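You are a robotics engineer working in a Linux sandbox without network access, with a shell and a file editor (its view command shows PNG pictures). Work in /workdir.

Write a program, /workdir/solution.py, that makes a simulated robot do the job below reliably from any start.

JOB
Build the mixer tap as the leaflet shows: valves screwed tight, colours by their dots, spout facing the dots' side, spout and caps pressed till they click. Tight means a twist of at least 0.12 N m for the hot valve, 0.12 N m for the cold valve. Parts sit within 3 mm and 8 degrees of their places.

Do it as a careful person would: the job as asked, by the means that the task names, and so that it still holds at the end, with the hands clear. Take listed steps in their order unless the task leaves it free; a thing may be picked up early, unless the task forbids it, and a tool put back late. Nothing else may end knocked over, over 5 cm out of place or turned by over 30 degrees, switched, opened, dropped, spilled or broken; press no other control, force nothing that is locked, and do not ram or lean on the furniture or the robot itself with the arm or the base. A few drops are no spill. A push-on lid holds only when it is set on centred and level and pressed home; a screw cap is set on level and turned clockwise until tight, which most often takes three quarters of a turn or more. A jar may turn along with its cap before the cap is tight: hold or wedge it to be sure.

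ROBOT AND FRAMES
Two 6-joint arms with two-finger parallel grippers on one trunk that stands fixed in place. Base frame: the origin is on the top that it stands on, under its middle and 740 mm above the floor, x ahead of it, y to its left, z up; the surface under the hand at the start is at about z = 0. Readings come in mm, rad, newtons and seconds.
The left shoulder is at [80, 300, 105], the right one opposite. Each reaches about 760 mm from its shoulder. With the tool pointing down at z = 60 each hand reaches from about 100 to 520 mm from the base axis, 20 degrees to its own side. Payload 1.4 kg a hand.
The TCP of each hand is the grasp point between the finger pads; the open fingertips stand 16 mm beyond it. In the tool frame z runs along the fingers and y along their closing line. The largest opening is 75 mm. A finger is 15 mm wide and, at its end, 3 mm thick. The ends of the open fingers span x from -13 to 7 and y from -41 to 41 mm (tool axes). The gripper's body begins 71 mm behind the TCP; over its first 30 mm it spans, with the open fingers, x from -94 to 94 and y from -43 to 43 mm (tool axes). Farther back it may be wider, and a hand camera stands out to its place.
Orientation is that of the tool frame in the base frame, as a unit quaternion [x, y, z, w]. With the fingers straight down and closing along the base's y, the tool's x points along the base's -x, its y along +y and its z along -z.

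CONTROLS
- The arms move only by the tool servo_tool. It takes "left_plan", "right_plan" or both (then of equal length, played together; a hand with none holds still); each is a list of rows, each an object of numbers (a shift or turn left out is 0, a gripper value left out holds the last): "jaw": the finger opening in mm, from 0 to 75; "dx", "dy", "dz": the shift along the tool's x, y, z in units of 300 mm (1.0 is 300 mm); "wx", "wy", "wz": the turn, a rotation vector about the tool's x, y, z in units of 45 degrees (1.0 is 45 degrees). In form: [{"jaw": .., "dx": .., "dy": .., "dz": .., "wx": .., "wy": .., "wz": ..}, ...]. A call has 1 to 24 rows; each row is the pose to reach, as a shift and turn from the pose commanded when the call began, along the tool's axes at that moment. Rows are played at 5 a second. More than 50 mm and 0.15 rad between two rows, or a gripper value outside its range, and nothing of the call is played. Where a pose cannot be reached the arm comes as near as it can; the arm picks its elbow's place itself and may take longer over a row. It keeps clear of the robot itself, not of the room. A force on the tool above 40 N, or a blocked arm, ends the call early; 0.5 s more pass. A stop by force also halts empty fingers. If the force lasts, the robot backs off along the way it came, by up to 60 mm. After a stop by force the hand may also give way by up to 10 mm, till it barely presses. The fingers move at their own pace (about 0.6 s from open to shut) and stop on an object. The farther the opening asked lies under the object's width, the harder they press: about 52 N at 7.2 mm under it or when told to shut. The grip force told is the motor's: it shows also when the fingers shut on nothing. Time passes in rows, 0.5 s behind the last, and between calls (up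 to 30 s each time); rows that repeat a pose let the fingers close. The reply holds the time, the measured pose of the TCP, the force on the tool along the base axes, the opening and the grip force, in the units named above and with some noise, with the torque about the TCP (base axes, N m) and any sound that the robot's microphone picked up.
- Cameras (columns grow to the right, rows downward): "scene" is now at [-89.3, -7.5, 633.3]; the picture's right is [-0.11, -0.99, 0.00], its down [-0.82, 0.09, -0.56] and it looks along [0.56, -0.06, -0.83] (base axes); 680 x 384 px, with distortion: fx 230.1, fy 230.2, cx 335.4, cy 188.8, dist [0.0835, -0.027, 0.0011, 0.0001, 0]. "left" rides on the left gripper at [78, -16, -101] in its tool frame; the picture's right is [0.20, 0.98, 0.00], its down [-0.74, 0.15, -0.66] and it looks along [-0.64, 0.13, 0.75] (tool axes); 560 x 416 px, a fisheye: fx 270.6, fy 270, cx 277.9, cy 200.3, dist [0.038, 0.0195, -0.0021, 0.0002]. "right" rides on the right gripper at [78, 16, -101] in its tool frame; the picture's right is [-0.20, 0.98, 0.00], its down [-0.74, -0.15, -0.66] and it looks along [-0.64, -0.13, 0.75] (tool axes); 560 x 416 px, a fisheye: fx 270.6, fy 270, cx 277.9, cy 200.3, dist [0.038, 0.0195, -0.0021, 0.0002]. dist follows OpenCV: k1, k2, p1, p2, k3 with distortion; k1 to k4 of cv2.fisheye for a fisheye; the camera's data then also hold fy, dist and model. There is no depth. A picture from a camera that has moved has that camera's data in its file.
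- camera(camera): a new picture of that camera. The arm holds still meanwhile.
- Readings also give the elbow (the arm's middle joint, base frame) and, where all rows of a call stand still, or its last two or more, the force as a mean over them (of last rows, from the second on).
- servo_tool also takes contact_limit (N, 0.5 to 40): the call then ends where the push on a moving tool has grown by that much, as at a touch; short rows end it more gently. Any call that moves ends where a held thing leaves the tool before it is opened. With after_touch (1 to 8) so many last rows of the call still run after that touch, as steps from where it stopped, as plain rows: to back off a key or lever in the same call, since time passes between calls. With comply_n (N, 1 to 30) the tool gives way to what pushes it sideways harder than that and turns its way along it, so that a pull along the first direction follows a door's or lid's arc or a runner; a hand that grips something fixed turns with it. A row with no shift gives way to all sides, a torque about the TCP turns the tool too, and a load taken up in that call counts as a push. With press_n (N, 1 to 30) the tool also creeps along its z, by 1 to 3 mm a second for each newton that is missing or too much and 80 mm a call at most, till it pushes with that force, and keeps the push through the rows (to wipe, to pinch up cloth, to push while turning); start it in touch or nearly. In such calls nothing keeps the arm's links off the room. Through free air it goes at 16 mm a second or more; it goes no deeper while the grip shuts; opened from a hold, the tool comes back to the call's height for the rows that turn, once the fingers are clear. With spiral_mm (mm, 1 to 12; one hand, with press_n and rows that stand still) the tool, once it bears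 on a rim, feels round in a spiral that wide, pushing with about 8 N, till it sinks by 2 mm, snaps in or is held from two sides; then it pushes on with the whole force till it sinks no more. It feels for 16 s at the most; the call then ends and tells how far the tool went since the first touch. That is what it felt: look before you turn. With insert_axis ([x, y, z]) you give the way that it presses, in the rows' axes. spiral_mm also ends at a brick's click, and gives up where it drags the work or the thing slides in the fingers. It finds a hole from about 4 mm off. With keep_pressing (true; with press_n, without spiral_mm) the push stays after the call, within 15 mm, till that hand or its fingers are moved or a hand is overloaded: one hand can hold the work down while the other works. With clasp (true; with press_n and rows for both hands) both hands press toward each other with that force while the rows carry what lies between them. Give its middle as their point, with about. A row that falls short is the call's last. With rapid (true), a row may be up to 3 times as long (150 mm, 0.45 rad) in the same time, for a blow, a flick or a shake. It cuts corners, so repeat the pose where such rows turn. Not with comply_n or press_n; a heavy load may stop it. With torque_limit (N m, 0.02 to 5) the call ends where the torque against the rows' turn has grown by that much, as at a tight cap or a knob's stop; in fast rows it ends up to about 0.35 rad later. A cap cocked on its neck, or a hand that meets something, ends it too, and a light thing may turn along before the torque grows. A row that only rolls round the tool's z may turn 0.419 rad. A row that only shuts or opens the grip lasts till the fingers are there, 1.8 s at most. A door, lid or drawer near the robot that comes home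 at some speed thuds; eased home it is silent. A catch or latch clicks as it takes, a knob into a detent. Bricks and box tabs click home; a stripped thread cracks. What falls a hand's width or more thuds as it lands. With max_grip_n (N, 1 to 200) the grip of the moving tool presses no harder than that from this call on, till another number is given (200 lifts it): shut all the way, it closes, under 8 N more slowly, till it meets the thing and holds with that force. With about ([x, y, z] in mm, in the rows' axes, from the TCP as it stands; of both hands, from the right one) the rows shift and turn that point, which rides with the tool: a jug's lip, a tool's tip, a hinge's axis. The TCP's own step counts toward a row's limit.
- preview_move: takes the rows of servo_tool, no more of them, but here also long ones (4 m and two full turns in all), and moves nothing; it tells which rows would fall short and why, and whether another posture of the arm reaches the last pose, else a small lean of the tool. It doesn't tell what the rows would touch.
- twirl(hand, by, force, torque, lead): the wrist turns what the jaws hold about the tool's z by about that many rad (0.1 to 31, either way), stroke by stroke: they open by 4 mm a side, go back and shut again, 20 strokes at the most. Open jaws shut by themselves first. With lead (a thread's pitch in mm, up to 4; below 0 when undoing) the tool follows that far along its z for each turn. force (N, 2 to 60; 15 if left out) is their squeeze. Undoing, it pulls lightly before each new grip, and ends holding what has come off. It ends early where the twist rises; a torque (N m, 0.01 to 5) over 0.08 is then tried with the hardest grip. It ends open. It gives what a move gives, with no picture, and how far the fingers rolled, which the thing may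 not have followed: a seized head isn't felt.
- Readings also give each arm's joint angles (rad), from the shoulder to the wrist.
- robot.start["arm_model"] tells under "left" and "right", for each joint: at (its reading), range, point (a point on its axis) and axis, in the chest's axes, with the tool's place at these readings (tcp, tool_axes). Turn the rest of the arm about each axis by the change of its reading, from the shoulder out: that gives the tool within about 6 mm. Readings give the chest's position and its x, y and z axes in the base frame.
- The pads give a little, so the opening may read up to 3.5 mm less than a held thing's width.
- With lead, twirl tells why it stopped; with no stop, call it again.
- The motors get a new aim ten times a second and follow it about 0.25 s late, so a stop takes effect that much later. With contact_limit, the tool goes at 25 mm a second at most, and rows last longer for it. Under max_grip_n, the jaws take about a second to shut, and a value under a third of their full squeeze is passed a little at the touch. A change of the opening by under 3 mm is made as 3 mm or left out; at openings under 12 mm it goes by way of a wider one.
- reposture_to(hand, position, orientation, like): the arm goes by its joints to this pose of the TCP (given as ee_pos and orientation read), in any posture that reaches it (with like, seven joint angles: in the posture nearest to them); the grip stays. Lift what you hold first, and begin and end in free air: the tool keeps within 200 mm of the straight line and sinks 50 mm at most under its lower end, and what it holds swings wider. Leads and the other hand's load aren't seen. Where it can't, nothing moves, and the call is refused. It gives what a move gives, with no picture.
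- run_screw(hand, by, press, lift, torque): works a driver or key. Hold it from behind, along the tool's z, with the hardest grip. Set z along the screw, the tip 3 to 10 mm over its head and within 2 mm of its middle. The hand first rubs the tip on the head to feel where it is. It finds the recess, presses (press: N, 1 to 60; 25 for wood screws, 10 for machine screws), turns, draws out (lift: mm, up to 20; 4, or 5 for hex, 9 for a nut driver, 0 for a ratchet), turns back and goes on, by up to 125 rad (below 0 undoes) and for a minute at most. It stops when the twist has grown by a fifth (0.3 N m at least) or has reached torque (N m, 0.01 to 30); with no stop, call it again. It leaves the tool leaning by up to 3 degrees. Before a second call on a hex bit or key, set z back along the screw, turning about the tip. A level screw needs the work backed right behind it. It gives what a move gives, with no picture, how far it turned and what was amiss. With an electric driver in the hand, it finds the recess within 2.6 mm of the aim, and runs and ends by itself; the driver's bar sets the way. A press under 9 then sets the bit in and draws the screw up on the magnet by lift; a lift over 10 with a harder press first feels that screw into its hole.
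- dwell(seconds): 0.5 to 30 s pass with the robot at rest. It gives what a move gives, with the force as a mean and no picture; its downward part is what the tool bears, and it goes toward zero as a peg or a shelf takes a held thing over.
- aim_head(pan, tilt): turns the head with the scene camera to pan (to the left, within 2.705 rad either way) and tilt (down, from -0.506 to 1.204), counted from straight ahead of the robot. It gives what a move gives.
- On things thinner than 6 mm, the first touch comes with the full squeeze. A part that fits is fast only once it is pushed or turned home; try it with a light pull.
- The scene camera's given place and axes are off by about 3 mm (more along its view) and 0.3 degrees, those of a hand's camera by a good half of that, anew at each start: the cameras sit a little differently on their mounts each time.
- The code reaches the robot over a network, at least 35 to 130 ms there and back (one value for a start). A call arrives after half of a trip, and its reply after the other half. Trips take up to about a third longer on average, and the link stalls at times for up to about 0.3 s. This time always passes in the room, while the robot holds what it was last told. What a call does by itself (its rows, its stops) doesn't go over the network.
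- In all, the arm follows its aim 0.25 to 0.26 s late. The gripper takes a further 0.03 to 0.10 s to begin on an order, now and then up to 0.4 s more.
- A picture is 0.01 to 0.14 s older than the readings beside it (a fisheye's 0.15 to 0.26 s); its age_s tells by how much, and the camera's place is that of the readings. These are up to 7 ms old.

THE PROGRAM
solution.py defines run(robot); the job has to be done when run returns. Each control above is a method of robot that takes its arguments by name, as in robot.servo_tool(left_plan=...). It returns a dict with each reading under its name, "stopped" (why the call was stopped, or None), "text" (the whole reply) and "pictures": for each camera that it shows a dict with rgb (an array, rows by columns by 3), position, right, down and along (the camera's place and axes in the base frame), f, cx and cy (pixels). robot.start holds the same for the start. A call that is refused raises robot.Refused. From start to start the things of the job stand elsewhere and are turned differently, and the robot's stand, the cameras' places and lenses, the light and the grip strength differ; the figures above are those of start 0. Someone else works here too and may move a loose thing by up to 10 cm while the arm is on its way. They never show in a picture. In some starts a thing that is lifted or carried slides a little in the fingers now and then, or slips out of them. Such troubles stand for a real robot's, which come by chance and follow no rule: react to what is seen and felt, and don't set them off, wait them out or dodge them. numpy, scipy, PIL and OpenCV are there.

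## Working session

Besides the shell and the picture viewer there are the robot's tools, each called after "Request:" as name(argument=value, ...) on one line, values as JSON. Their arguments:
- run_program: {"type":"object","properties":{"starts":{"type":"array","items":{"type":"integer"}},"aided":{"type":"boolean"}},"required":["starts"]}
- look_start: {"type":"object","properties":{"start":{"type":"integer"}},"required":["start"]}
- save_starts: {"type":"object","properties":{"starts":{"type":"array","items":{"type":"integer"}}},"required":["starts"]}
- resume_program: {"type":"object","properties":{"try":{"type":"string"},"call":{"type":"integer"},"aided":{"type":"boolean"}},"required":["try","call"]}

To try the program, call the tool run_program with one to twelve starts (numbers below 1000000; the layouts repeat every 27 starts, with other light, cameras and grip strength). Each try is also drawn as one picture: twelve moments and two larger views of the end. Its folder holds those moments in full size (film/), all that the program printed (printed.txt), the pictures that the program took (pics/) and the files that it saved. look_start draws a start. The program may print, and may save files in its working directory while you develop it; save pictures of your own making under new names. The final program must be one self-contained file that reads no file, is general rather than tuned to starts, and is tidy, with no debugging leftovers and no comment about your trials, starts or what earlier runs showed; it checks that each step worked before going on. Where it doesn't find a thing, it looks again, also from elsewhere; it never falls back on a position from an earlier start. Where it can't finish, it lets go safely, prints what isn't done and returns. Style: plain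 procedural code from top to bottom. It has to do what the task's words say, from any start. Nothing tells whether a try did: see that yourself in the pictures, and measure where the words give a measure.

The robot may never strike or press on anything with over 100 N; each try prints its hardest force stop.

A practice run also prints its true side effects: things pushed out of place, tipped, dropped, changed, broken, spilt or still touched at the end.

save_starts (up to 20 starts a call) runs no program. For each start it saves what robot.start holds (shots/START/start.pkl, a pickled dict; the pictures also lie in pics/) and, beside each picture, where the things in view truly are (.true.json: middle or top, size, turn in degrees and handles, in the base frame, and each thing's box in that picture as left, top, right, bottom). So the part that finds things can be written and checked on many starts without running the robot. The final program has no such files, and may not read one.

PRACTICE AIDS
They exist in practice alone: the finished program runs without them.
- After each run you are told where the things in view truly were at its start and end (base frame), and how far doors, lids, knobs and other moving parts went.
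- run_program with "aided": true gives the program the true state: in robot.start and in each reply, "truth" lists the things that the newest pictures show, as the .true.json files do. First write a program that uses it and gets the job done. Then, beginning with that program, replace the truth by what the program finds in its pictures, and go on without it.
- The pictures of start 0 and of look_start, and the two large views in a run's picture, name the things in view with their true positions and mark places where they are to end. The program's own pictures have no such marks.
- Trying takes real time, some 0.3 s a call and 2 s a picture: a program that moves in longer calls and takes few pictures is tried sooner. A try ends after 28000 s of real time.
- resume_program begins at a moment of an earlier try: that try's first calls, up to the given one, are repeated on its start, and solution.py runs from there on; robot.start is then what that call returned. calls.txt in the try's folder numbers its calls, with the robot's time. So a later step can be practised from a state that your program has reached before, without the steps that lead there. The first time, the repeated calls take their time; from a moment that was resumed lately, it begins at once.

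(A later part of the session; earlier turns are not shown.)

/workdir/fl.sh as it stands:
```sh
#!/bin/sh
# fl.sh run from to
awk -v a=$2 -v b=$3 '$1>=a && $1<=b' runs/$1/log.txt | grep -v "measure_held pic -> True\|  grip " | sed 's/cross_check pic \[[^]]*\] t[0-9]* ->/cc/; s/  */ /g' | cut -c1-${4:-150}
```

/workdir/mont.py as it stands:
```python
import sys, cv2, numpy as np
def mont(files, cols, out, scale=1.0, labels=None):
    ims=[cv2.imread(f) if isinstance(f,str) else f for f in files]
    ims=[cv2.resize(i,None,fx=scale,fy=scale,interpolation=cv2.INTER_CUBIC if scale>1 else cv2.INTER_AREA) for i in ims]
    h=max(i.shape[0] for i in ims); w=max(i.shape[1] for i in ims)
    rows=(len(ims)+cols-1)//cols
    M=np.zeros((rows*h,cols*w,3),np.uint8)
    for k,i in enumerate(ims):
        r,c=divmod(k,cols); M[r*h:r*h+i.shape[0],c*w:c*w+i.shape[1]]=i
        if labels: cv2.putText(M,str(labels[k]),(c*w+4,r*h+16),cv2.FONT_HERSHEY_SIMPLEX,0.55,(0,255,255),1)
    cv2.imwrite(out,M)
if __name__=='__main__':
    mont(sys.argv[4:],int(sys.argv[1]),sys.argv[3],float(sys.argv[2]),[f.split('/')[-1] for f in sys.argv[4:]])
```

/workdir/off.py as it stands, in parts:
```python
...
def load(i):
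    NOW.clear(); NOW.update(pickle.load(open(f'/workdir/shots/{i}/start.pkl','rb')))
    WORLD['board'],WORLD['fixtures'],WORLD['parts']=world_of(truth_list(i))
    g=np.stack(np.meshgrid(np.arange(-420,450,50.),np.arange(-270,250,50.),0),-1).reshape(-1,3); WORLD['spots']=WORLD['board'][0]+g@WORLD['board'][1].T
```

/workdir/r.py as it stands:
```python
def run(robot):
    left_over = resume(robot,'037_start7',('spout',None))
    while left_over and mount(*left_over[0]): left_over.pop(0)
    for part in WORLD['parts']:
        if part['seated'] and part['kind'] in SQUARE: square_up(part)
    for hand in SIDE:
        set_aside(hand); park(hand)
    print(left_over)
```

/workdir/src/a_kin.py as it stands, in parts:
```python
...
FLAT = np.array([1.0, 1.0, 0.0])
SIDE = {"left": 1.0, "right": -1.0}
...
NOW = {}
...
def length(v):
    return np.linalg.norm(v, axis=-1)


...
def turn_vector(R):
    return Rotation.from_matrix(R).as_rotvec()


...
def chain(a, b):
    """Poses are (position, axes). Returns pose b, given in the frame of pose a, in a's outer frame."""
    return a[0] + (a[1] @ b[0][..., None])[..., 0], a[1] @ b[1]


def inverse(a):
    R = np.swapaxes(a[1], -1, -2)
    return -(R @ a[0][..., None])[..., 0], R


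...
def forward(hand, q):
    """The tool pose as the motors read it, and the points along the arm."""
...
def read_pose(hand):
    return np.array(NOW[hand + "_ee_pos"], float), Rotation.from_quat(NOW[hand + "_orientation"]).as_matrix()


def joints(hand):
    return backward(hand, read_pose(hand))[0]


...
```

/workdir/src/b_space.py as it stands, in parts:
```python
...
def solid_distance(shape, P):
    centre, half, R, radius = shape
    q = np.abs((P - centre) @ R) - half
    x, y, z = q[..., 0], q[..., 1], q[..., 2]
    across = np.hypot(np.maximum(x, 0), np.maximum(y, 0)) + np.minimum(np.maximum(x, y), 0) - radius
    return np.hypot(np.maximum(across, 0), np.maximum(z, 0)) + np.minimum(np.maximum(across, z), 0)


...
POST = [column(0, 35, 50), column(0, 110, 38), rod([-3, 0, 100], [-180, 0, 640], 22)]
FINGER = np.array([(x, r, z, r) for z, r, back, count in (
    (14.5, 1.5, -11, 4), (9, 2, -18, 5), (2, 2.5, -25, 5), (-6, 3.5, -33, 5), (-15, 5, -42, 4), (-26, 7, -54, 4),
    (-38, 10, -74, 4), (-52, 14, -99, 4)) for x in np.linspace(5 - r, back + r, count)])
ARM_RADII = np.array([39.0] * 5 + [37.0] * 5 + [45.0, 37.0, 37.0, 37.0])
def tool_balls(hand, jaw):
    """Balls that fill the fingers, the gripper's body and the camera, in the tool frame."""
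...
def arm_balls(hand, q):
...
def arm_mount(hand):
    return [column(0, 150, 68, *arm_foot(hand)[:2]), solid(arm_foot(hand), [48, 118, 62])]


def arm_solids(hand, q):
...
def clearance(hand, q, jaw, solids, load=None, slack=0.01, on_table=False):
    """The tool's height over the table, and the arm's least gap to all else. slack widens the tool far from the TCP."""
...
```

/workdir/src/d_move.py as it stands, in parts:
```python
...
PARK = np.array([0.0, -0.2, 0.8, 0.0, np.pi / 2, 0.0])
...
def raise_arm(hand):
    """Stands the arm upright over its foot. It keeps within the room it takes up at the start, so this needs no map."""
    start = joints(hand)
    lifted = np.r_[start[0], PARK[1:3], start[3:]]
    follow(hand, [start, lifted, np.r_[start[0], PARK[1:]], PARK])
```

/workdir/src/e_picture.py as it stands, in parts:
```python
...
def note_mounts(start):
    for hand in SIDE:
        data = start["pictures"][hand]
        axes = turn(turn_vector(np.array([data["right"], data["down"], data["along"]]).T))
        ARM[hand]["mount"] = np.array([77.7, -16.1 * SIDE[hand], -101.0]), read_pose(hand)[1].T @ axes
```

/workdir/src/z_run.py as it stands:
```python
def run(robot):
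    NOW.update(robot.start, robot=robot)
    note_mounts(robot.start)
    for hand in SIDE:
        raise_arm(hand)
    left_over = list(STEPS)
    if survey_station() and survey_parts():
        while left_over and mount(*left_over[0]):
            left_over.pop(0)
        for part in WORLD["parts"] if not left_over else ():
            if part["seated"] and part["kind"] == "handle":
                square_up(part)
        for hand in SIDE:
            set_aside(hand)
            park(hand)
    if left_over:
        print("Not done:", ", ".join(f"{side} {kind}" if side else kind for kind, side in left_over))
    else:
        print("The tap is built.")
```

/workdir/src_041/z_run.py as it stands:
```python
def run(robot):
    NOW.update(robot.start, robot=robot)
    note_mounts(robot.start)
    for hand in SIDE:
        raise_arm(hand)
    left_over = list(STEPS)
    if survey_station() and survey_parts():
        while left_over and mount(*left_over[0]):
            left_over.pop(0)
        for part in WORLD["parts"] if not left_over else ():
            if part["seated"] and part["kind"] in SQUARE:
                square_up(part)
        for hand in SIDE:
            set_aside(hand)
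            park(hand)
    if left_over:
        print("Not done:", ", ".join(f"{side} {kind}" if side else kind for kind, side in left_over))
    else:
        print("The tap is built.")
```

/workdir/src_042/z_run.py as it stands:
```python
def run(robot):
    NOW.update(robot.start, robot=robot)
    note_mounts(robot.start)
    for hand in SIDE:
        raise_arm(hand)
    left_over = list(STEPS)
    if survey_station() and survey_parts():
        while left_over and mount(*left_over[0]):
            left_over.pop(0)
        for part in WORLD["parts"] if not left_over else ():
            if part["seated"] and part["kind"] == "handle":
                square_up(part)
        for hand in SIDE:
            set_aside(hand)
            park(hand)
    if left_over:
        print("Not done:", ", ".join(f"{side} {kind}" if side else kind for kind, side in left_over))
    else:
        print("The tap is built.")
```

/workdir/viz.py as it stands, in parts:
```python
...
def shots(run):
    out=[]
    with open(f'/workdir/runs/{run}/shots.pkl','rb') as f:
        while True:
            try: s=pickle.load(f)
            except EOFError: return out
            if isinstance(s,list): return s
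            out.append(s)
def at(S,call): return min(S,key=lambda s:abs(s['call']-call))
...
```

```bash
cd /workdir; ./fl.sh 044_start4 545 670 200 | grep -v "STOP None" | head -60; sed -n '578,579p' runs/044_start4/calls.txt | cut -c1-400; head -3 runs/044_start4/calls.txt | cut -c1-300; cat viz.py; cat mkr.sh; cat mk.sh
```

```text
 546 off_seat pic handle [286.6 1.4 88.5] t0 -> [-0.46, -0.044, 0.5] 
 546 put_in_place -> True 
 546 mount -> True 
 546 parts [' spout [ 160.2 -148.7 7. ] t0', 'cold cap [527.2 1.1 -0. ] t0', 'hot cap [55.3 65.9 0.1] t0']
 546 mount cap hot
 546 plan_for [hot cap [55.3 65.9 0.1] t0] hot -> [hot cap [55.3 65.9 0.1] t0, plan left w19 j37 s-0.6 tool [65.8 76.4 18.3] lean 37] 
 546 pick_up hot cap [55.3 65.9 0.1] t0 plan left w19 j37 s-0.6 tool [65.8 76.4 18.3] lean 37
 551 refit pic hot cap [55.3 65.9 0.1] t0 -> True 
 557 lower left [67.6 75.2 20.4] t142 6 [0.4 0.4 0.8] 8 -> True at [67.2 75. 21. ] F [1.1 0.2 1. ] w 37.0
 560 pick_up -> False 
 560 inspect hot cap [57.1 64.6 2.3] t0
 563 look_at [57.1 64.6 8.3] 150 240 hot cap [57.1 64.6 2.3] t0 -> pic 
 563 inspect -> None 
 563 plan_for [hot cap [38.6 45.2 0.5] t0] hot -> [hot cap [38.6 45.2 0.5] t0, plan left w19 j37 s-0.8 tool [51.6 58.2 17.6] lean 46] 
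 563 pick_up hot cap [38.6 45.2 0.5] t0 plan left w19 j37 s-0.8 tool [51.6 58.2 17.6] lean 46
 566 refit pic hot cap [38.6 45.2 0.5] t0 -> True 
 571 lower left [52.2 58.1 19.3] t133 6 [0.5 0.5 0.7] 8 -> True at [53.1 58.2 18.6] F [1.1 1.1 0.9] w 37.0
 574 pick_up -> False 
 574 inspect hot cap [39.2 45.1 2.2] t0
 577 look_at [39.2 45.1 8.2] 150 240 hot cap [39.2 45.1 2.2] t0 -> pic 
 577 inspect -> None 
 577 plan_for [hot cap [35.2 41.4 0.1] t0] hot -> [hot cap [35.2 41.4 0.1] t0, plan left drag s3.4 g2.5 tool [38.5 46.7 27.4] lean 26 y_z -0.41 shift [80. 0. 0.]] 
 577 drag hot cap [35.2 41.4 0.1] t0 plan left drag s3.4 g2.5 tool [38.5 46.7 27.4] lean 26 y_z -0.41 shift [80. 0. 0.]
 580 refit pic hot cap [35.2 41.4 0.1] t0 -> False 
 580 drag -> None 
 580 inspect hot cap [35.2 41.4 0.1] t0
 582 look_at [35.2 41.4 6.1] 150 240 hot cap [35.2 41.4 0.1] t0 -> pic 
 582 inspect -> None 
 582 plan_for [hot cap [36.4 41.1 0.3] t0] hot -> [hot cap [36.4 41.1 0.3] t0, plan left drag s3.5 g2.5 tool [36.9 48.6 28.5] lean 24 y_z -0.39 shift [77.3 20.7 0. ]] 
 582 drag hot cap [36.4 41.1 0.3] t0 plan left drag s3.5 g2.5 tool [36.9 48.6 28.5] lean 24 y_z -0.39 shift [77.3 20.7 0. ]
 585 refit pic hot cap [36.4 41.1 0.3] t0 -> True 
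 588 drag -> None 
 588 inspect hot cap [35.5 40.7 0.1] t0
 590 look_at [35.5 40.8 6.1] 150 240 hot cap [35.5 40.7 0.1] t0 -> pic 
 590 inspect -> None 
 590 plan_for [hot cap [34.5 42.5 0.3] t0] hot -> [hot cap [34.5 42.5 0.3] t0, plan left drag s3.5 g2.5 tool [36.7 48.3 27.6] lean 24 y_z -0.40 shift [80. 0. 0.]] 
 590 drag hot cap [34.5 42.5 0.3] t0 plan left drag s3.5 g2.5 tool [36.7 48.3 27.6] lean 24 y_z -0.40 shift [80. 0. 0.]
 594 drag -> None 
 594 plan_for [hot cap [34.5 42.5 0.3] t0] hot -> [hot cap [34.5 42.5 0.3] t0, plan left drag s3.5 g2.5 tool [37.5 47.3 28. ] lean 25 y_z -0.37 shift [80. 0. 0.]] 
 594 drag hot cap [34.5 42.5 0.3] t0 plan left drag s3.5 g2.5 tool [37.5 47.3 28. ] lean 25 y_z -0.37 shift [80. 0. 0.]
 598 drag -> None 
 598 plan_for [hot cap [34.5 42.5 0.3] t0] hot -> [hot cap [34.5 42.5 0.3] t0, plan left drag s3.5 g2.5 tool [34.8 50.4 28.2] lean 25 y_z -0.42 shift [80. 0. 0.]] 
 598 drag hot cap [34.5 42.5 0.3] t0 plan left drag s3.5 g2.5 tool [34.8 50.4 28.2] lean 25 y_z -0.42 shift [80. 0. 0.]
 602 drag -> None 
 602 plan_for [hot cap [34.5 42.5 0.3] t0] hot -> [hot cap [34.5 42.5 0.3] t0, plan left drag s3.5 g2.5 tool [36.6 48.5 27.7] lean 23 y_z -0.40 shift [80. 0. 0.]] 
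 602 drag hot cap [34.5 42.5 0.3] t0 plan left drag s3.5 g2.5 tool [36.6 48.5 27.7] lean 23 y_z -0.40 shift [80. 0. 0.]
 606 refit pic hot cap [34.5 42.5 0.3] t0 -> False 
 606 drag -> None 
 606 inspect hot cap [34.5 42.5 0.3] t0
 608 look_at [34.5 42.5 6.3] 150 240 hot cap [34.5 42.5 0.3] t0 -> pic 
 610 look_at [34.5 42.5 6.3] 200 300.00 hot cap [34.5 42.5 0.3] t0 -> pic 
 610 inspect -> None 
 610 plan_for [hot cap [33.3 43.1 0.2] t0] hot -> [hot cap [33.3 43.1 0.2] t0, plan left drag s3.4 g2.5 tool [34.8 49.8 27.2] lean 26 y_z -0.44 shift [80. 0. 0.]] 
 610 drag hot cap [33.3 43.1 0.2] t0 plan left drag s3.4 g2.5 tool [34.8 49.8 27.2] lean 26 y_z -0.44 shift [80. 0. 0.]
 614 drag -> None 
 614 plan_for [hot cap [33.3 43.1 0.2] t0] hot -> [hot cap [33.3 43.1 0.2] t0, plan left drag s3.4 g2.5 tool [34.8 50.9 27.2] lean 29 y_z -0.49 shift [80. 0. 0.]] 
 614 drag hot cap [33.3 43.1 0.2] t0 plan left drag s3.4 g2.5 tool [34.8 50.9 27.2] lean 29 y_z -0.49 shift [80. 0. 0.]
 618 drag -> None 
 618 plan_for [hot cap [33.3 43.1 0.2] t0] hot -> [hot cap [33.3 43.1 0.2] t0, plan left drag s3.4 g2.5 tool [35.6 48.8 27.6] lean 26 y_z -0.41 shift [80. 0. 0.]] 
 618 drag hot cap [33.3 43.1 0.2] t0 plan left drag s3.4 g2.5 tool [35.6 48.8 27.6] lean 26 y_z -0.41 shift [80. 0. 0.]
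578 1182.4 s servo_tool
579 1184.0 s servo_tool
1 5.4 s servo_tool
2 7.4 s servo_tool
3 12.9 s servo_tool
from off import *
from mont import mont
def shots(run):
    out=[]
    with open(f'/workdir/runs/{run}/shots.pkl','rb') as f:
        while True:
            try: s=pickle.load(f)
            except EOFError: return out
            if isinstance(s,list): return s
            out.append(s)
def at(S,call): return min(S,key=lambda s:abs(s['call']-call))
def restore(s):
    NOW.clear(); NOW.update(s['now'])
    for h in SIDE: ARM[h].update(s['arm'][h])
    WORLD.update(s['world'])
    d=dict(s['data'])
    if 'rgb' not in d: d['rgb']=cv2.imdecode(d['jpg'],1)
    return develop(s['camera'],d)
def all_truth(S):
    return list({(t['name'],tuple(t['centre'])):t for s in S for t in s['now'].get('truth',[])}.values())
def crop(pic,centre,half=40,scale=5,marks=(),gain=1.0):
    u,v=project(pic,centre); k=scale
    M=np.array([[k,0,-k*(u-half)],[0,k,-k*(v-half)]],float)
    im=cv2.warpAffine(np.clip(pic['rgb'][...,::-1]*gain,0,255).astype(np.uint8),M,(int(2*half*k),int(2*half*k)),flags=cv2.INTER_CUBIC)
    for uv,col in marks:
        for p in uv: cv2.circle(im,(int(round((M[0,0]*p[0]+M[0,2])*4)),int(round((M[1,1]*p[1]+M[1,2])*4))),4,col,-1,cv2.LINE_AA,2)
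    return im
#!/bin/sh
# mkr.sh run kind side
cd /workdir; S="'$3'"; [ "$3" = None ] && S=None
cat > r.py <<F
def run(robot):
    left_over = resume(robot,'$1',('$2',$S))
    while left_over and mount(*left_over[0]): left_over.pop(0)
    for part in WORLD['parts']:
        if part['seated'] and part['kind']=='handle': square_up(part)
    for hand in SIDE:
        set_aside(hand); park(hand)
    print(left_over)
F
./mk.sh r.py; grep " mount $2 $3" runs/$1/log.txt
#!/bin/sh
# mk.sh [final | file.py]
cd /workdir
if [ "$1" = final ]; then cat src/*.py > solution.py; else cat src/[a-y]_*.py dbg.py ${1:-src/z_run.py} dbg_end.py > solution.py; fi
python3 -m pyflakes solution.py 2>/dev/null | head; python3 -c "import solution"
```

```bash
cd /workdir; ./fl.sh 044_start3 270 330 220; echo; ./fl.sh 044_start2 100 160 220 | cut -c1-200; grep -h "out of reach" runs/04[0-4]*/log.txt runs/03*/log.txt | sed 's/.*(row [0-9]*: //; s/; short.*//' | sort | uniq -c
```

```text
 270 put_down -> True 
 270 inspect cold valve [516.6 452.9 15.9] t98
 272 look_at [482.4 447.4 11. ] 150 240 cold valve [516.6 452.9 15.9] t98 -> pic 
 272 inspect -> None 
 272 plan_for [cold valve [517.1 451.9 15.6] t98] cold -> [cold valve [517.1 451.9 15.6] t98, plan left w24 j42 s-1.6 tool [480.7 448.5 16.6] lean 46] 
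 272 pick_up cold valve [517.1 451.9 15.6] t98 plan left w24 j42 s-1.6 tool [480.7 448.5 16.6] lean 46
 275 refit pic cold valve [517.1 451.9 15.6] t98 -> True 
 280 lower left [481.2 450.7 16. ] t135 6 [-0.7 -0. 0.7] 8 -> True at [481.9 449.8 16.5] F [-2.9 -1.2 -0.2] w 42.1
 284 measure_held -> True shift [1.2 0.7 1.5] turn [-0.8 3.5 -1. ]
 284 pick_up -> True 
 284 put_in_place left cold False
 284 feed left [75. -0. 47.] t0
 289 observe own -> sd 0.7 b0.5 foot [73.2 -2.6 68.9] t2.8 y45.1 [ 74.8 -5. 106. ] y-135 t6
 295 lower left [205.6 135.5 97.6] t131 -> True at [204.5 135.2 97.6] F [-0.2 0. 0.9] w 23.8
 301 lower left [205.6 135.4 82.6] t131 3 -> True at [204.7 134.3 82. ] F [-0.5 3.8 3.7] w 23.8
 303 observe own -> sd 0.5 b0.4 foot [75. -0.2 45.6] t0.5 y45.3 [76.2 -3.6 82. ] y-137 t0
 303 feed -> True 
 305 screw_down cold valve [205.4 129.3 42. ] t0
 305 stroke_plan cold -> [left, 0.00, 1.31, 4.28] 
 307 STOP None ["left hand out of reach, approached as far as the arm can: row 7 (row 7: the arm can't take that pose from this posture; short by 10.0 mm and 0.052 rad)"]
 307 screw_down -> False 
 307 screw_down cold valve [205.4 129.3 42. ] t0
 307 stroke_plan cold -> [left, 0.00, 1.31, 4.28] 
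 307 screw_down -> False 
 307 put_in_place -> False 
 307 mount -> False 
 307 cpu 143.728191265

 101 look_at [ 75.8 204.5 0. ] 240 330 -> pic 
 103 look_at [ 77. 275.2 0. ] 240 330 -> pic 
 108 look_at [424.4 -84.5 0. ] 240 330 -> pic 
 113 look_at [114.2 380.6 0. ] 240 330 -> pic 
 116 look_at [ 41.1 240.4 0. ] 240 330 -> pic 
 117 STOP None ["left hand out of reach, approached as far as the arm can: row 24 (row 24: the arm would meet the robot's body; short by 22.0 mm and 0.087 rad)"]
 118 STOP None ["left hand out of reach, approached as far as the arm can: row 1 (row 1: the arm would meet the robot's body; short by 30.0 mm and 0.105 rad)"]
 119 STOP None ["left hand out of reach, approached as far as the arm can: row 1 (row 1: the arm would meet the robot's body; short by 23.0 mm and 0.087 rad)"]
 123 look_at [469. 445.1 0. ] 240 330 -> pic 
 125 look_at [ 78.3 345.9 0. ] 240 330 -> pic 
 127 look_at [607.9 301.3 0. ] 240 330 -> pic 
 130 look_at [ 42.3 311.1 0. ] 240 330 -> pic 
 135 look_at [72.1 -7.6 0. ] 240 330 -> pic 
 138 STOP None ["left hand out of reach, approached as far as the arm can: row 23 (row 23: the arm would meet the robot's body; short by 5.0 mm and 0.017 rad)"]
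 139 STOP None ["left hand out of reach, approached as far as the arm can: row 1 (row 1: the arm would meet the robot's body; short by 32.0 mm and 0.087 rad)"]
 140 STOP None ["left hand out of reach, approached as far as the arm can: row 1 (row 1: the arm would meet the robot's body; short by 27.0 mm and 0.07 rad)"]
 141 STOP None ["left hand out of reach, approached as far as the arm can: row 1 (row 1: the arm would meet the robot's body; short by 30.0 mm and 0.087 rad)"]
 142 STOP None ["left hand out of reach, approached as far as the arm can: row 1 (row 1: the arm would meet the robot's body; short by 31.0 mm and 0.087 rad)"]
 145 look_at [ 6.3 276.4 0. ] 240 330 -> pic 
 146 STOP None ["left hand out of reach, approached as far as the arm can: row 23 (row 23: the arm would meet the robot's body; short by 7.0 mm and 0.017 rad)"]
 147 STOP None ["left hand out of reach, approached as far as the arm can: row 1 (row 1: the arm would meet the robot's body; short by 27.0 mm and 0.087 rad)"]
 148 STOP None ["left hand out of reach, approached as far as the arm can: row 1 (row 1: the arm would meet the robot's body; short by 27.0 mm and 0.087 rad)"]
 149 STOP None ["left hand out of reach, approached as far as the arm can: row 1 (row 1: the arm would meet the robot's body; short by 23.0 mm and 0.105 rad)"]
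 150 STOP None ["left hand out of reach, approached as far as the arm can: row 1 (row 1: the arm would meet the robot's body; short by 31.0 mm and 0.087 rad)"]
 151 STOP None ["left hand out of reach, approached as far as the arm can: row 1 (row 1: the arm would meet the robot's body; short by 14.0 mm and 0.087 rad)"]
 152 STOP None ["left hand out of reach, approached as far as the arm can: row 1 (row 1: the arm would meet the robot's body; short by 13.0 mm and 0.087 rad)"]
 153 STOP None ["left hand out of reach, approached as far as the arm can: row 1 (row 1: the arm would meet the robot's body; short by 28.0 mm and 0.105 rad)"]
 154 STOP None ["left hand out of reach, approached as far as the arm can: row 1 (row 1: the arm would meet the robot's body; short by 20.0 mm and 0.07 rad)"]
 155 STOP None ["left hand out of reach, approached as far as the arm can: row 1 (row 1: the arm would meet the robot's body; short by 20.0 mm and 0.052 rad)"]
 156 STOP None ["left hand out of reach, approached as far as the arm can: row 1 (row 1: the arm would meet the robot's body; short by 25.0 mm and 0.105 rad)"]
 157 STOP None ["left hand out of reach, approached as far as the arm can: row 1 (row 1: the arm would meet the robot's body; short by 31.0 mm and 0.105 rad)"]
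 157 look_at [609.1 372. 0. ] 240 330 -> None 
 158 STOP None ["left hand out of reach, approached as far as the arm can: row 1 (row 1: the arm would meet the robot's body; short by 29.0 mm and 0.087 rad)"]
      2 joint 4 at its end (1 is at the shoulder)
      1 joint 4, 5 at its end (1 is at the shoulder)
      4 joint 5 at its end (1 is at the shoulder)
      7 the arm can't take that pose from this posture
      1 the arm is stretched
    215 the arm would meet the robot's body
```

```bash
cd /workdir; cat dbg_end.py; cat > pv.py <<'F'
def run(robot):
    import time
    NOW.update(robot.start, robot=robot)
    note_mounts(robot.start)
    for hand in SIDE: raise_arm(hand)
    rng=np.random.default_rng(0); out=[]
    hand='left'
    base=read_pose(hand)
    def row(q):
        shift,R=chain(inverse(base),forward(hand,q)[0])
        return dict(zip(("dx","dy","dz","wx","wy","wz"),np.r_[shift/300,turn_vector(R)/(np.pi/4)].tolist()))
    Q=rng.uniform([-2.2,-1.2,0.5,-1.5,0.3,-2.0],[2.6,1.6,3.0,1.5,2.8,2.0],(40000,6))
    P,R=forward(hand,Q)[0]
    Q=Q[(P[:,2]>0)&(P[:,2]<350)&(R[:,2,2]<0.1)&(P[:,0]>-50)&(length(P*FLAT)<500)]
    g=clearance(hand,Q,40,POST+arm_mount('right'))
    Q=Q[(g[:,1]>-25)&(g[:,1]<70)&(g[:,0]>0)]
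    print(len(Q))
    t=time.time()
    for i,q in enumerate(Q[:600]):
        try: r=robot.preview_move(left_plan=[row(q)]); text=r['text']
        except robot.Refused as e: text='REFUSED '+str(e)
        out.append((q,text))
    print(time.time()-t)
    pickle.dump(out,open('pv.pkl','wb'))
F
./mk.sh pv.py
```

```text
_run=run
def run(robot):
    try: _run(robot)
    except Exception: log(traceback.format_exc()); print(traceback.format_exc()[-600:])
    log('cpu',time.process_time())
```

Request:
run_program(starts=[0], aided=true)

```text
start 0: the program ran to its end; ended at 75 s after 604 calls; force stops 0; side effects: none; picture: runs/045_start0/film.png
truly, at the start (base frame, mm): valve cover middle [269.0, 278.0, 13.0], turned -43.0 degrees; cross handle middle [773.0, 263.0, 9.0], turned 146.0 degrees; valve cover middle [363.0, 332.0, 13.0], turned 164.0 degrees; cross handle middle [153.0, 114.0, 9.0], turned 32.0 degrees; hot valve middle [514.0, 249.0, 11.0], turned -153.0 degrees; index cap middle [148.0, -147.0, 6.0], turned 49.0 degrees; cold valve middle [562.0, 321.0, 11.0], turned -90.0 degrees; index cap middle [496.0, 410.0, 6.0], turned -43.0 degrees; spout middle [295.0, -69.0, 88.0], turned -135.0 degrees; tap leaflet middle [565.0, 35.0, 133.0], turned -139.0 degrees
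truly, at the end (base frame, mm): valve cover middle [269.0, 278.0, 13.0], turned -43.0 degrees; cross handle middle [773.0, 263.0, 9.0], turned 146.0 degrees; valve cover middle [363.0, 332.0, 13.0], turned 164.0 degrees; cross handle middle [153.0, 114.0, 9.0], turned 32.0 degrees; hot valve middle [514.0, 249.0, 11.0], turned -153.0 degrees; index cap middle [148.0, -147.0, 6.0], turned 49.0 degrees; cold valve middle [562.0, 321.0, 11.0], turned -90.0 degrees; index cap middle [496.0, 410.0, 6.0], turned -43.0 degrees; spout middle [295.0, -69.0, 88.0], turned -135.0 degrees
1598
67.79150438308716
```

```bash
cd /workdir; cat off.py; cat > g1.py <<'F'
from off import *
import re,collections
out=pickle.load(open('runs/045_start0/pv.pkl','rb'))
c=collections.Counter(re.sub(r'[\d.]+','#',t)[:260] for q,t in out)
for k,v in c.most_common(12): print(v,k)
F
python3 g1.py
```

```text
import glob,json,pickle,time,sys
import numpy as np
for f in sorted(glob.glob('/workdir/'+__import__('os').environ.get('SRC','src')+'/[a-y]_*.py')): exec(compile(open(f).read(),f,'exec'))
np.set_printoptions(precision=2,suppress=True,linewidth=170)
KINDS={'valve cover':'cover','cross handle':'handle','hot valve':'valve','cold valve':'valve','index cap':'cap','spout':'spout'}
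def truth_pose(t):
    R=rot(2,np.radians(t['yaw']))@rot(1,np.radians(t['tilt'])); c=np.array(t['centre'],float); k=KINDS.get(t['name'])
    if k=='spout': return c-R@[0,-44.5,80.5],R
    if k is None: return c*FLAT,R
    return c-R[:,2]*{'valve':35,'cover':13,'handle':8.5,'cap':6.25}[k],R
def truth_list(i):
    T={}
    for c in ['scene','left','right']:
        for t in json.load(open(f'/workdir/shots/{i}/pics/000_{c}.true.json'))['things']: T[(t['name'],tuple(t['centre']))]=t
    return list(T.values())
def world_of(T):
    sp=[t for t in T if t['name']=='spout'][0]; B=rot(2,np.radians(sp['yaw'])); b=np.array(sp['centre'])*FLAT-B@[200,105,0]
    board=(b,B); F=dict(board=board,block=chain(board,(np.array([-250.,90,0]),np.eye(3))),stand=(truth_pose(sp)[0]*FLAT,B),wall=chain(board,(np.array([0,480.,0]),np.eye(3))))
    P=[]
    for t in T:
        if t['name']=='tap leaflet': F['leaflet']=truth_pose(t)
        else: P.append(dict(kind=KINDS[t['name']],side=t['name'].split()[0] if KINDS[t['name']]=='valve' else None,pose=truth_pose(t),seated=False))
    return board,F,P
def load(i):
    NOW.clear(); NOW.update(pickle.load(open(f'/workdir/shots/{i}/start.pkl','rb')))
    WORLD['board'],WORLD['fixtures'],WORLD['parts']=world_of(truth_list(i))
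    g=np.stack(np.meshgrid(np.arange(-420,450,50.),np.arange(-270,250,50.),0),-1).reshape(-1,3); WORLD['spots']=WORLD['board'][0]+g@WORLD['board'][1].T
260 every row is in reach
171 left hand would fall short: row # (row #: joint # at its end (# is at the shoulder); short by # mm and # rad; another posture of the arm reaches the last pose)
18 left hand would fall short: row # (row #: the arm would meet the other arm; short by # mm and # rad; no clear posture reaches the last pose from here)
17 left hand would fall short: row # (row #: joint # at its end (# is at the shoulder); short by # mm and # rad; no clear posture reaches the last pose from here)
17 left hand would fall short: row # (row #: the arm can't take that pose from this posture; short by # mm and # rad; another posture of the arm reaches the last pose)
16 left hand would fall short: row # (row #: joint #, # at its end (# is at the shoulder); short by # mm and # rad; another posture of the arm reaches the last pose)
11 left hand would fall short: row # (row #: joint # at its end (# is at the shoulder); short by # mm and # rad; no clear posture reaches the last pose from here; it does with the tool turned by [#, #, -#] rad about the base axes)
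8 left hand would fall short: row # (row #: the arm would meet the robot's body; short by # mm and # rad; no clear posture reaches the last pose from here; it does with the tool turned by [-#, #, -#] rad about the base axes)
8 left hand would fall short: row # (row #: joint # at its end (# is at the shoulder); short by # mm and # rad; no clear posture reaches the last pose from here; it does with the tool turned by [-#, #, -#] rad about the base axes)
7 left hand would fall short: row # (row #: the arm would meet the robot's body; short by # mm and # rad; no clear posture reaches the last pose from here; it does with the tool turned by [-#, #, #] rad about the base axes)
7 left hand would fall short: row # (row #: the arm would meet the robot's body; short by # mm and # rad; another posture of the arm reaches the last pose)
6 left hand would fall short: row # (row #: joint # at its end (# is at the shoulder); short by # mm and # rad; no clear posture reaches the last pose from here; it does with the tool turned by [-#, #, #] rad about the base axes)
```

```bash
cd /workdir; cat > g1.py <<'F'
from off import *
import re,collections
out=pickle.load(open('runs/045_start0/pv.pkl','rb'))
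Q=np.array([q for q,t in out]); ok=np.array([('every row' in t) or ('another posture' in t) for q,t in out])
hand='left'
g=clearance(hand,Q,40,POST+arm_mount('right'))[:,1]
go=clearance(hand,Q,40,arm_solids('right',PARK))[:,1]
for lo in range(-25,70,10):
    k=(g>=lo)&(g<lo+10)&(go>=g-0.1); print(lo,k.sum(),(~ok[k]).sum())
(p,R),arm=arm_balls(hand,Q)
balls=tool_balls(hand,40); tool=p[:,None]+balls[:,:3]@R.transpose(0,2,1)
for i in np.nonzero(~ok&(g>5))[0]:
    d=[(solid_distance(s,tool[i])-balls[:,3]).min() for s in POST+arm_mount('left')]
    da=[(solid_distance(s,arm[i])-ARM_RADII).min() for s in POST]
    print(Q[i],p[i].round(),'g %.0f other %.0f'%(g[i],go[i]),np.round(d).astype(int),np.round(da).astype(int),re.search(r'row 1: ([^;]*)',out[i][1])[1][-22:])
F
python3 g1.py
```

```text
Traceback (most recent call last):
  File "/workdir/g1.py", line 7, in <module>
    go=clearance(hand,Q,40,arm_solids('right',PARK))[:,1]
                           ~~~~~~~~~~^^^^^^^^^^^^^^
  File "/workdir/src/b_space.py", line 106, in arm_solids
    return ([rod(A[0], A[4], 40), rod(A[5], A[10], 42), rod(A[10], A[13], 45)] + moved(hand_solids(hand) + [camera], tool)
                                                                                       ~~~~~~~~~~~^^^^^^
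  File "/workdir/src/b_space.py", line 99, in hand_solids
    solid([5 - wide, sign * (opening(hand) / 2 + thick), z], [wide, thick, high]) for sign in (-1, 1)
                             ~~~~~~~^^^^^^
  File "/workdir/src/a_kin.py", line 165, in opening
    return NOW[hand + "_grip_width"]
           ~~~^^^^^^^^^^^^^^^^^^^^^^
KeyError: 'right_grip_width'
```

```bash
cd /workdir; sed -i 's/^hand=.left./hand="left"; load(0)/' g1.py; python3 g1.py
```

```text
-25 65 56
-15 60 32
-5 80 15
5 60 1
15 69 1
25 53 0
35 50 0
45 53 0
55 51 0
65 27 0
[ 0.58 -0.2   2.39  1.44  2.18  1.65] [170. 299.  60.] g 9 other 9 [154 159 179   9  17] [241 230 246] (1 is at the shoulder)
[1.65 0.75 0.9  0.08 1.49 0.32] [ -18. -374.  261.] g 51 other -51 [249 220 179 449 443] [182 141  57] uld meet the other arm
[1.41 0.46 1.48 0.02 1.3  1.21] [  73. -294.  208.] g 30 other -34 [230 180 151 372 362] [206 182 123] uld meet the other arm
[1.71 0.61 1.12 0.4  1.57 0.2 ] [ -31. -297.  179.] g 13 other -32 [159 124 123 389 346] [196 162  41] uld meet the other arm
[ 1.55  0.51  1.68 -0.62  1.63  1.13] [  41. -326.  218.] g 24 other -42 [202 149 132 360 344] [167 102  67] uld meet the other arm
[ 1.35  1.1   0.64 -0.27  0.4   1.93] [  29. -327.  269.] g 45 other -46 [297 244 202 443 436] [148 101 100] (1 is at the shoulder)
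[ 1.77  0.72  0.66  0.94  2.69 -0.15] [ 112. -217.  282.] g 33 other -25 [204 140  97 338 328] [185 145  33] uld meet the other arm
[ 1.75  0.68  0.67  1.12  1.46 -0.88] [ -24. -236.  214.] g 41 other 12 [218 160 108 363 351] [189 150  41] uld meet the other arm
[ 1.62  0.57  1.35  0.09  1.18 -1.67] [   6. -335.  200.] g 23 other -27 [229 183 144 392 381] [198 162  61] uld meet the other arm
[ 1.29  0.68  1.36 -0.62  0.38 -0.54] [  81. -310.  241.] g 40 other -40 [271 233 208 417 395] [198 167 147] uld meet the other arm
[ 1.61  0.95  0.55  0.47  2.23 -1.26] [ 170. -340.  251.] g 59 other -49 [296 251 204 445 422] [157 104  59] uld meet the other arm
[ 1.39  0.33  1.83  0.78  1.25 -0.09] [ 72. -50.  32.] g 17 other 82 [ 17  20  40 157 117] [173 117 107]  meet the robot's body
[ 1.65  0.87  0.85  0.53  2.72 -0.3 ] [ 172. -260.  187.] g 14 other -44 [157 131 149 374 334] [169 121  48] uld meet the other arm
[1.76 0.84 0.57 1.28 1.91 0.57] [  -6. -215.  149.] g 17 other -11 [161 109  77 348 314] [172 125  26]  meet the robot's body
[1.79 0.54 0.99 0.24 2.1  0.93] [ -22. -320.  327.] g 22 other -38 [328 271 107 430 438] [199 173  32] uld meet the other arm
[ 1.7   0.41  1.58 -0.23  1.89 -1.85] [  74. -297.  273.] g 11 other -41 [237 172  94 364 358] [207 150  32] uld meet the other arm
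[ 1.31  0.65  1.54 -0.61  0.45 -0.37] [  70. -292.  175.] g 9 other -27 [219 195 197 391 360] [189 146 138] uld meet the other arm
```

```bash
cd /workdir; python3 - <<'F'
s=open('pv.py').read()
s=s.replace("(40000,6)","(260000,6)").replace("default_rng(0)","default_rng(5)")
s=s.replace("(P[:,2]<350)&(R[:,2,2]<0.1)&(P[:,0]>-50)&(length(P*FLAT)<500)]","(P[:,2]<450)&(R[:,2,2]<0.3)&(P[:,0]>-120)&(P[:,1]>-230)&(length(P*FLAT)<500)]")
s=s.replace("""    g=clearance(hand,Q,40,POST+arm_mount('right'))
    Q=Q[(g[:,1]>-25)&(g[:,1]<70)&(g[:,0]>0)]""","""    g=np.vstack([clearance(hand,c,75,POST+arm_mount('right')) for c in np.array_split(Q,40)])
    Q=Q[(g[:,1]>-12)&(g[:,1]<40)&(g[:,0]>0)]
    g=np.vstack([clearance(hand,c,75,POST) for c in np.array_split(Q,10)])
    go=np.vstack([clearance(hand,c,75,arm_solids('right',PARK)+POST) for c in np.array_split(Q,10)])
    Q=Q[go[:,1]>=g[:,1]-0.01]""").replace("Q[:600]","Q[:3200]")
open('pv.py','w').write(s)
F
./mk.sh pv.py
```

```text
(no output)
```

Request:
run_program(starts=[0], aided=true)

```text
start 0: the program ran to its end; ended at 331 s after 3204 calls; force stops 0; side effects: none; picture: runs/046_start0/film.png
truly, at the start (base frame, mm): valve cover middle [269.0, 278.0, 13.0], turned -43.0 degrees; cross handle middle [773.0, 263.0, 9.0], turned 146.0 degrees; valve cover middle [363.0, 332.0, 13.0], turned 164.0 degrees; cross handle middle [153.0, 114.0, 9.0], turned 32.0 degrees; hot valve middle [514.0, 249.0, 11.0], turned -153.0 degrees; index cap middle [148.0, -147.0, 6.0], turned 49.0 degrees; cold valve middle [562.0, 321.0, 11.0], turned -90.0 degrees; index cap middle [496.0, 410.0, 6.0], turned -43.0 degrees; spout middle [295.0, -69.0, 88.0], turned -135.0 degrees; tap leaflet middle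 [565.0, 35.0, 133.0], turned -139.0 degrees
truly, at the end (base frame, mm): valve cover middle [269.0, 278.0, 13.0], turned -43.0 degrees; cross handle middle [773.0, 263.0, 9.0], turned 146.0 degrees; valve cover middle [363.0, 332.0, 13.0], turned 164.0 degrees; cross handle middle [153.0, 114.0, 9.0], turned 32.0 degrees; hot valve middle [514.0, 249.0, 11.0], turned -153.0 degrees; index cap middle [148.0, -147.0, 6.0], turned 49.0 degrees; cold valve middle [562.0, 321.0, 11.0], turned -90.0 degrees; index cap middle [496.0, 410.0, 6.0], turned -43.0 degrees; spout middle [295.0, -69.0, 88.0], turned -135.0 degrees
6957
405.6313304901123
```

```bash
cd /workdir; cat > g2.py <<'F'
from off import *
import re,collections
load(0)
out=pickle.load(open('runs/046_start0/pv.pkl','rb'))
Q=np.array([q for q,t in out]); ok=np.array([('every row' in t) or ('another posture' in t) for q,t in out]); sure=np.array([('every row' in t) for q,t in out])
hand='left'
(p,R),arm=arm_balls(hand,Q)
balls=tool_balls(hand,75); tool=p[:,None]+balls[:,:3]@R.transpose(0,2,1); F=2*len(FINGER)
groups={'fing':np.arange(F),'bar':np.arange(F,F+16),'motor':np.arange(F+16,F+21),'cam':np.arange(F+21,len(balls))}
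names=[];G=[]
shapes=dict(zip(['p0','p1','p2','m0','m1'],POST+arm_mount('left')))
for n,s in shapes.items():
    d=solid_distance(s,tool)-balls[:,3]
    for gn,k in groups.items(): names.append(n+gn); G.append(d[:,k].min(1))
    if n[0]=='p':
        d=solid_distance(s,arm)-ARM_RADII; names+= [n+'arm',n+'wrist']; G+=[d[:,:10].min(1),d[:,10:].min(1)]
d=length(tool[:,:,None]-arm[:,None,:8])-balls[:,3,None]-ARM_RADII[:8]
for gn,k in groups.items(): names.append('self'+gn); G.append(d[:,k].min((1,2)))
G=np.array(G).T
if __name__=='__main__':
  print((~ok).sum())
  a=G.argmin(1); m=G.min(1)
  for i,n in enumerate(names):
    k=a==i
    if k.sum(): print('%-10s'%n,' '.join('%d:%d/%d'%(lo,(~ok[k&(m>=lo)&(m<lo+5)]).sum(),(k&(m>=lo)&(m<lo+5)).sum()) for lo in range(-15,45,5) if (k&(m>=lo)&(m<lo+5)).sum()))
F
python3 g2.py
```

```text
288
p0fing     -5:2/2 0:2/2 5:2/3 15:0/1 20:0/2 25:0/6 30:0/2 35:0/1
p0cam      -10:1/1 -5:2/2 5:0/1 10:0/3 20:0/3 25:0/1 30:0/1 35:0/1 40:0/1
p0wrist    
p1fing     -15:4/4 -10:15/26 -5:8/25 0:4/19 5:0/15 10:0/22 15:0/16 20:0/16 25:0/18 30:0/12 35:0/12
p1bar      -10:3/4 -5:0/1 5:0/1 15:0/2 20:0/2 25:0/6 30:0/2 40:0/1
p1motor    10:0/5 20:0/1 25:0/2 30:0/1 35:0/6 40:0/2
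p1cam      -15:0/1 -10:0/2 -5:1/6 0:0/6 5:0/5 10:0/5 15:0/10 20:0/4 25:0/5 30:0/4 35:0/6 40:0/3
p1arm      
p1wrist    -10:0/1 5:0/3 10:0/3 15:0/1 20:0/1 25:0/3 30:0/3 35:0/2 40:0/4
p2fing     -15:14/14 -10:36/46 -5:22/58 0:2/66 5:1/59 10:0/77 15:0/59 20:0/56 25:0/63 30:0/52 35:0/48 40:0/8
p2bar      -15:4/4 -10:6/8 -5:3/10 0:1/6 5:0/2 10:0/2 15:0/3 25:0/4 35:0/3 40:0/1
p2motor    -15:1/1 -5:0/1 0:0/2 5:0/5 10:0/6 15:0/6 20:0/6 25:0/5 30:0/7 35:1/11 40:0/4
p2cam      -15:0/2 -10:4/12 -5:5/16 0:1/29 5:0/16 10:0/14 15:1/19 20:0/16 25:0/11 30:0/26 35:0/18 40:0/10
p2arm      -15:1/2 -10:5/6 -5:1/4 0:1/9 5:1/12 10:2/13 15:0/17 20:1/14 25:2/24 30:0/18 35:0/15
p2wrist    10:0/1 15:0/14 20:0/7 25:1/13 30:0/11 35:0/7 40:0/13
m0fing     -15:2/3 -10:15/32 -5:8/33 0:2/36 5:0/36 10:0/29 15:0/38 20:0/29 25:0/32 30:0/36 35:0/37 40:0/1
m0bar      -15:1/2 -10:11/15 -5:1/12 0:1/18 5:0/16 10:0/11 15:0/16 20:0/14 25:0/9 30:0/12 35:0/15
m0motor    -15:2/3 -10:2/12 -5:1/14 0:0/16 5:0/14 10:0/9 15:0/14 20:0/19 25:0/16 30:0/18 35:0/10 40:0/12
m0cam      -15:3/7 -10:14/40 -5:9/45 0:1/44 5:0/47 10:0/50 15:0/49 20:0/55 25:0/43 30:0/52 35:0/38 40:0/14
m1fing     -15:1/5 -10:10/23 -5:2/27 0:0/20 5:0/21 10:0/25 15:0/22 20:0/20 25:0/18 30:0/22 35:0/11
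m1bar      -15:0/1 -5:0/2 0:0/2 5:0/3 10:0/3 15:0/2 20:0/2 25:0/1 30:0/1 35:0/2
m1motor    -10:1/1 0:0/2 5:0/1 25:0/1
m1cam      -10:3/14 -5:0/12 0:0/16 5:1/12 10:0/15 15:0/14 20:0/15 25:0/7 30:0/15 35:0/9 40:0/4
selfmotor  
selfcam    -15:2/2 -10:22/23 -5:8/14 0:4/12 5:0/14 10:0/17 15:0/20 20:0/18 25:0/28 30:0/18 35:0/25 40:0/10
```

```bash
cd /workdir; awk '$1>=546 && $1<=577' runs/044_start4/log.txt | grep "grip" ; cat look.py; python3 - <<'F'
from viz import *
S=shots('044_start4')
for c in (551,563,566,577):
    s=at(S,c); print(s['call'],[(t['centre'],t['tilt']) for t in s['now']['truth'] if t['name']=='index cap'])
print(np.degrees(s['arm']['left']['fix'][:6]),s['arm']['left']['fix'][6:])
F
python3 look.py 044_start4:551,563,566
```

```text
 558    grip 0.0 at [67.8 74.9 20. ] F [-1.   0.7 -0.8] w 0.0
 572    grip 0.0 at [52.9 58.1 18.8] F [ 0.3 -0.1 -0.2] w 0.0
from viz import *
ims=[]
for a in sys.argv[1:]:
    run,calls,*rest=a.split(':'); S=shots(run); tgt=[float(x) for x in rest[0].split(',')] if rest else None
    for c in calls.split(','):
        s=at(S,int(c)); pic=restore(s); h=s['camera']
        P=chain(WORLD['board'],(np.array(tgt),np.eye(3)))[0] if tgt else true_pose(h,pic['q'])[0]+true_pose(h,pic['q'])[1]@PAD
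        half=float(rest[1]) if len(rest)>1 else 55
        im=crop(pic,P,half,190/half); cv2.putText(im,'%s %d'%(run[4:],s['call']),(5,20),0,.6,(0,255,255),2); ims.append(im)
        print(run,s['call'],s['tag'],[(t['name'][:5],t['centre'],t['tilt']) for t in s['now'].get('truth',[]) if length(np.array(t['centre'])-P)<40])
n=min(4,len(ims))
while len(ims)%n: ims.append(ims[0]*0)
cv2.imwrite('v/a.png',np.vstack([np.hstack(ims[k:k+n]) for k in range(0,len(ims),n)]))
551 [([57.0, 65.0, 6.0], 0), ([530.0, 2.0, 6.0], 0)]
563 [([39.0, 46.0, 6.0], 0), ([530.0, 2.0, 6.0], 0)]
566 [([39.0, 46.0, 6.0], 0), ([530.0, 2.0, 6.0], 0)]
577 [([36.0, 42.0, 6.0], 0), ([530.0, 2.0, 6.0], 0)]
[-0.73  0.32 -0.13  0.09 -2.08  0.66] [-0.65  3.24 -2.71 -0.06  0.78 -0.4   0.    0.    0.  ]
044_start4 551 mount/pick_up []
044_start4 563 mount/inspect/look_at []
044_start4 566 mount/pick_up []
```

View /workdir/v/a.png

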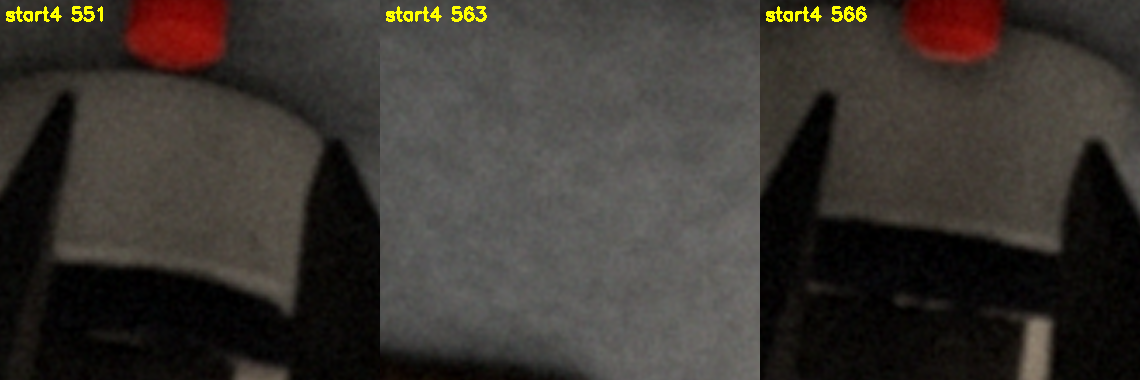

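```bash
cd /workdir; sed -n '80,200p' dbg.py; cat > st.py <<'F'
def run(robot):
    NOW.update(robot.start, robot=robot)
    for h in SIDE: print(h,np.round(NOW[h+'_joint angles'],3).tolist(),np.round(joints(h),3).tolist(),NOW[h+'_ee_pos'])
    print([l for l in robot.start['text'].split('\n') if 'reach' in l])
F
./mk.sh st.py
```

```text
    if TRUTH['tag'][-1:]==['press_home'] and not NOW['clicked']: log('push',where(hand),'turn',np.degrees(turn_vector(read_pose(hand)[1]@ARM[hand]['aim'][1].T)) if ARM[hand]['aim'] else '')
    return r
_mount=mount
def mount(*a):
    with open('state_%s_%s.pkl'%(a[0],a[1] if len(a)<3 else 'loose'),'wb') as f: pickle.dump((ARM,WORLD,TRUTH['calls']),f)
    log('parts',[brief(p) for p in loose_parts()]); return _mount(*a)
def resume(robot,path,step):
    A,W,c=pickle.load(open('/workdir/runs/%s/state_%s_%s.pkl'%(path,*step),'rb')); NOW.update(robot.start,robot=robot); ARM.update(A); WORLD.update(W); TRUTH['calls']=c
    if 'left_ee_pos' not in NOW: call('dwell',seconds=.5)
    return STEPS[STEPS.index(step):]
def resume_at(robot,path,call_no):
    with open('/workdir/runs/%s/shots.pkl'%path,'rb') as f:
        while True:
            s=pickle.load(f)
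            if s['call']>=call_no: break
    assert s['call']==call_no,s['call']
    NOW.update(robot.start,robot=robot); ARM.update(s['arm']); WORLD.update(s['world']); TRUTH['calls']=call_no
    for h in SIDE:
        if ARM[h]['held']: ARM[h]['held']=[p for p in WORLD['parts'] if p['pose'] is None][0]
    if 'left_ee_pos' not in NOW: call('dwell',seconds=.5)
_nudge=nudge
def nudge(hand,shift,*a,**k):
    if TRUTH['tag'][-1:]==['feed']: log('nudge_up')
    return _nudge(hand,shift,*a,**k)
```

Request:
resume_program(try="044_start3", call=307, aided=true)

```text
start 3: the program ran to its end; ended at 793 s after 0 calls; force stops 0; side effects: none; picture: runs/047_start3/film.png
truly, at the start (base frame, mm): valve cover middle [266.0, 515.0, 13.0], turned -18.0 degrees; cross handle middle [192.0, 396.0, 9.0], turned -83.0 degrees; valve cover middle [82.0, 38.0, 13.0], turned 178.0 degrees; cross handle middle [324.0, 97.0, 9.0], turned -170.0 degrees; hot valve middle [326.0, 392.0, 11.0], turned -126.0 degrees; index cap middle [14.0, -175.0, 6.0], turned 123.0 degrees; cold valve middle [563.0, 352.0, 11.0], turned -64.0 degrees; index cap middle [588.0, 456.0, 6.0], turned 50.0 degrees; spout middle [189.0, -33.0, 88.0], turned -135.0 degrees; tap leaflet middle [530.0, 37.0, 133.0], turned -145.0 degrees
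truly, at the end (base frame, mm): valve cover middle [266.0, 515.0, 13.0], turned -18.0 degrees; cross handle middle [192.0, 396.0, 9.0], turned -83.0 degrees; valve cover middle [82.0, 38.0, 13.0], turned 178.0 degrees; cross handle middle [324.0, 97.0, 9.0], turned -170.0 degrees; hot valve middle [308.0, 237.0, 77.0], turned 109.0 degrees; index cap middle [14.0, -175.0, 6.0], turned 123.0 degrees; cold valve middle [202.0, 131.0, 82.0], turned 89.0 degrees; index cap middle [588.0, 456.0, 6.0], turned 50.0 degrees; spout middle [189.0, -33.0, 88.0], turned -135.0 degrees
left [-0.494, -0.859, 0.0, 1.541, 0.581, 1.295, 1.215] [2.525, -0.527, 1.59, 3.969, 1.961, -1.887] [227.7, 294.1, 558.4]
right [0.019, -0.178, 0.0, 0.763, 0.023, 1.581, -0.016] [0.017, -0.18, 0.765, 0.022, 1.58, -0.014] [291.3, -298.3, 774.4]
["left hand out of reach, approached as far as the arm can: row 7 (row 7: the arm can't take that pose from this posture; short by 10.0 mm and 0.052 rad)"]
```

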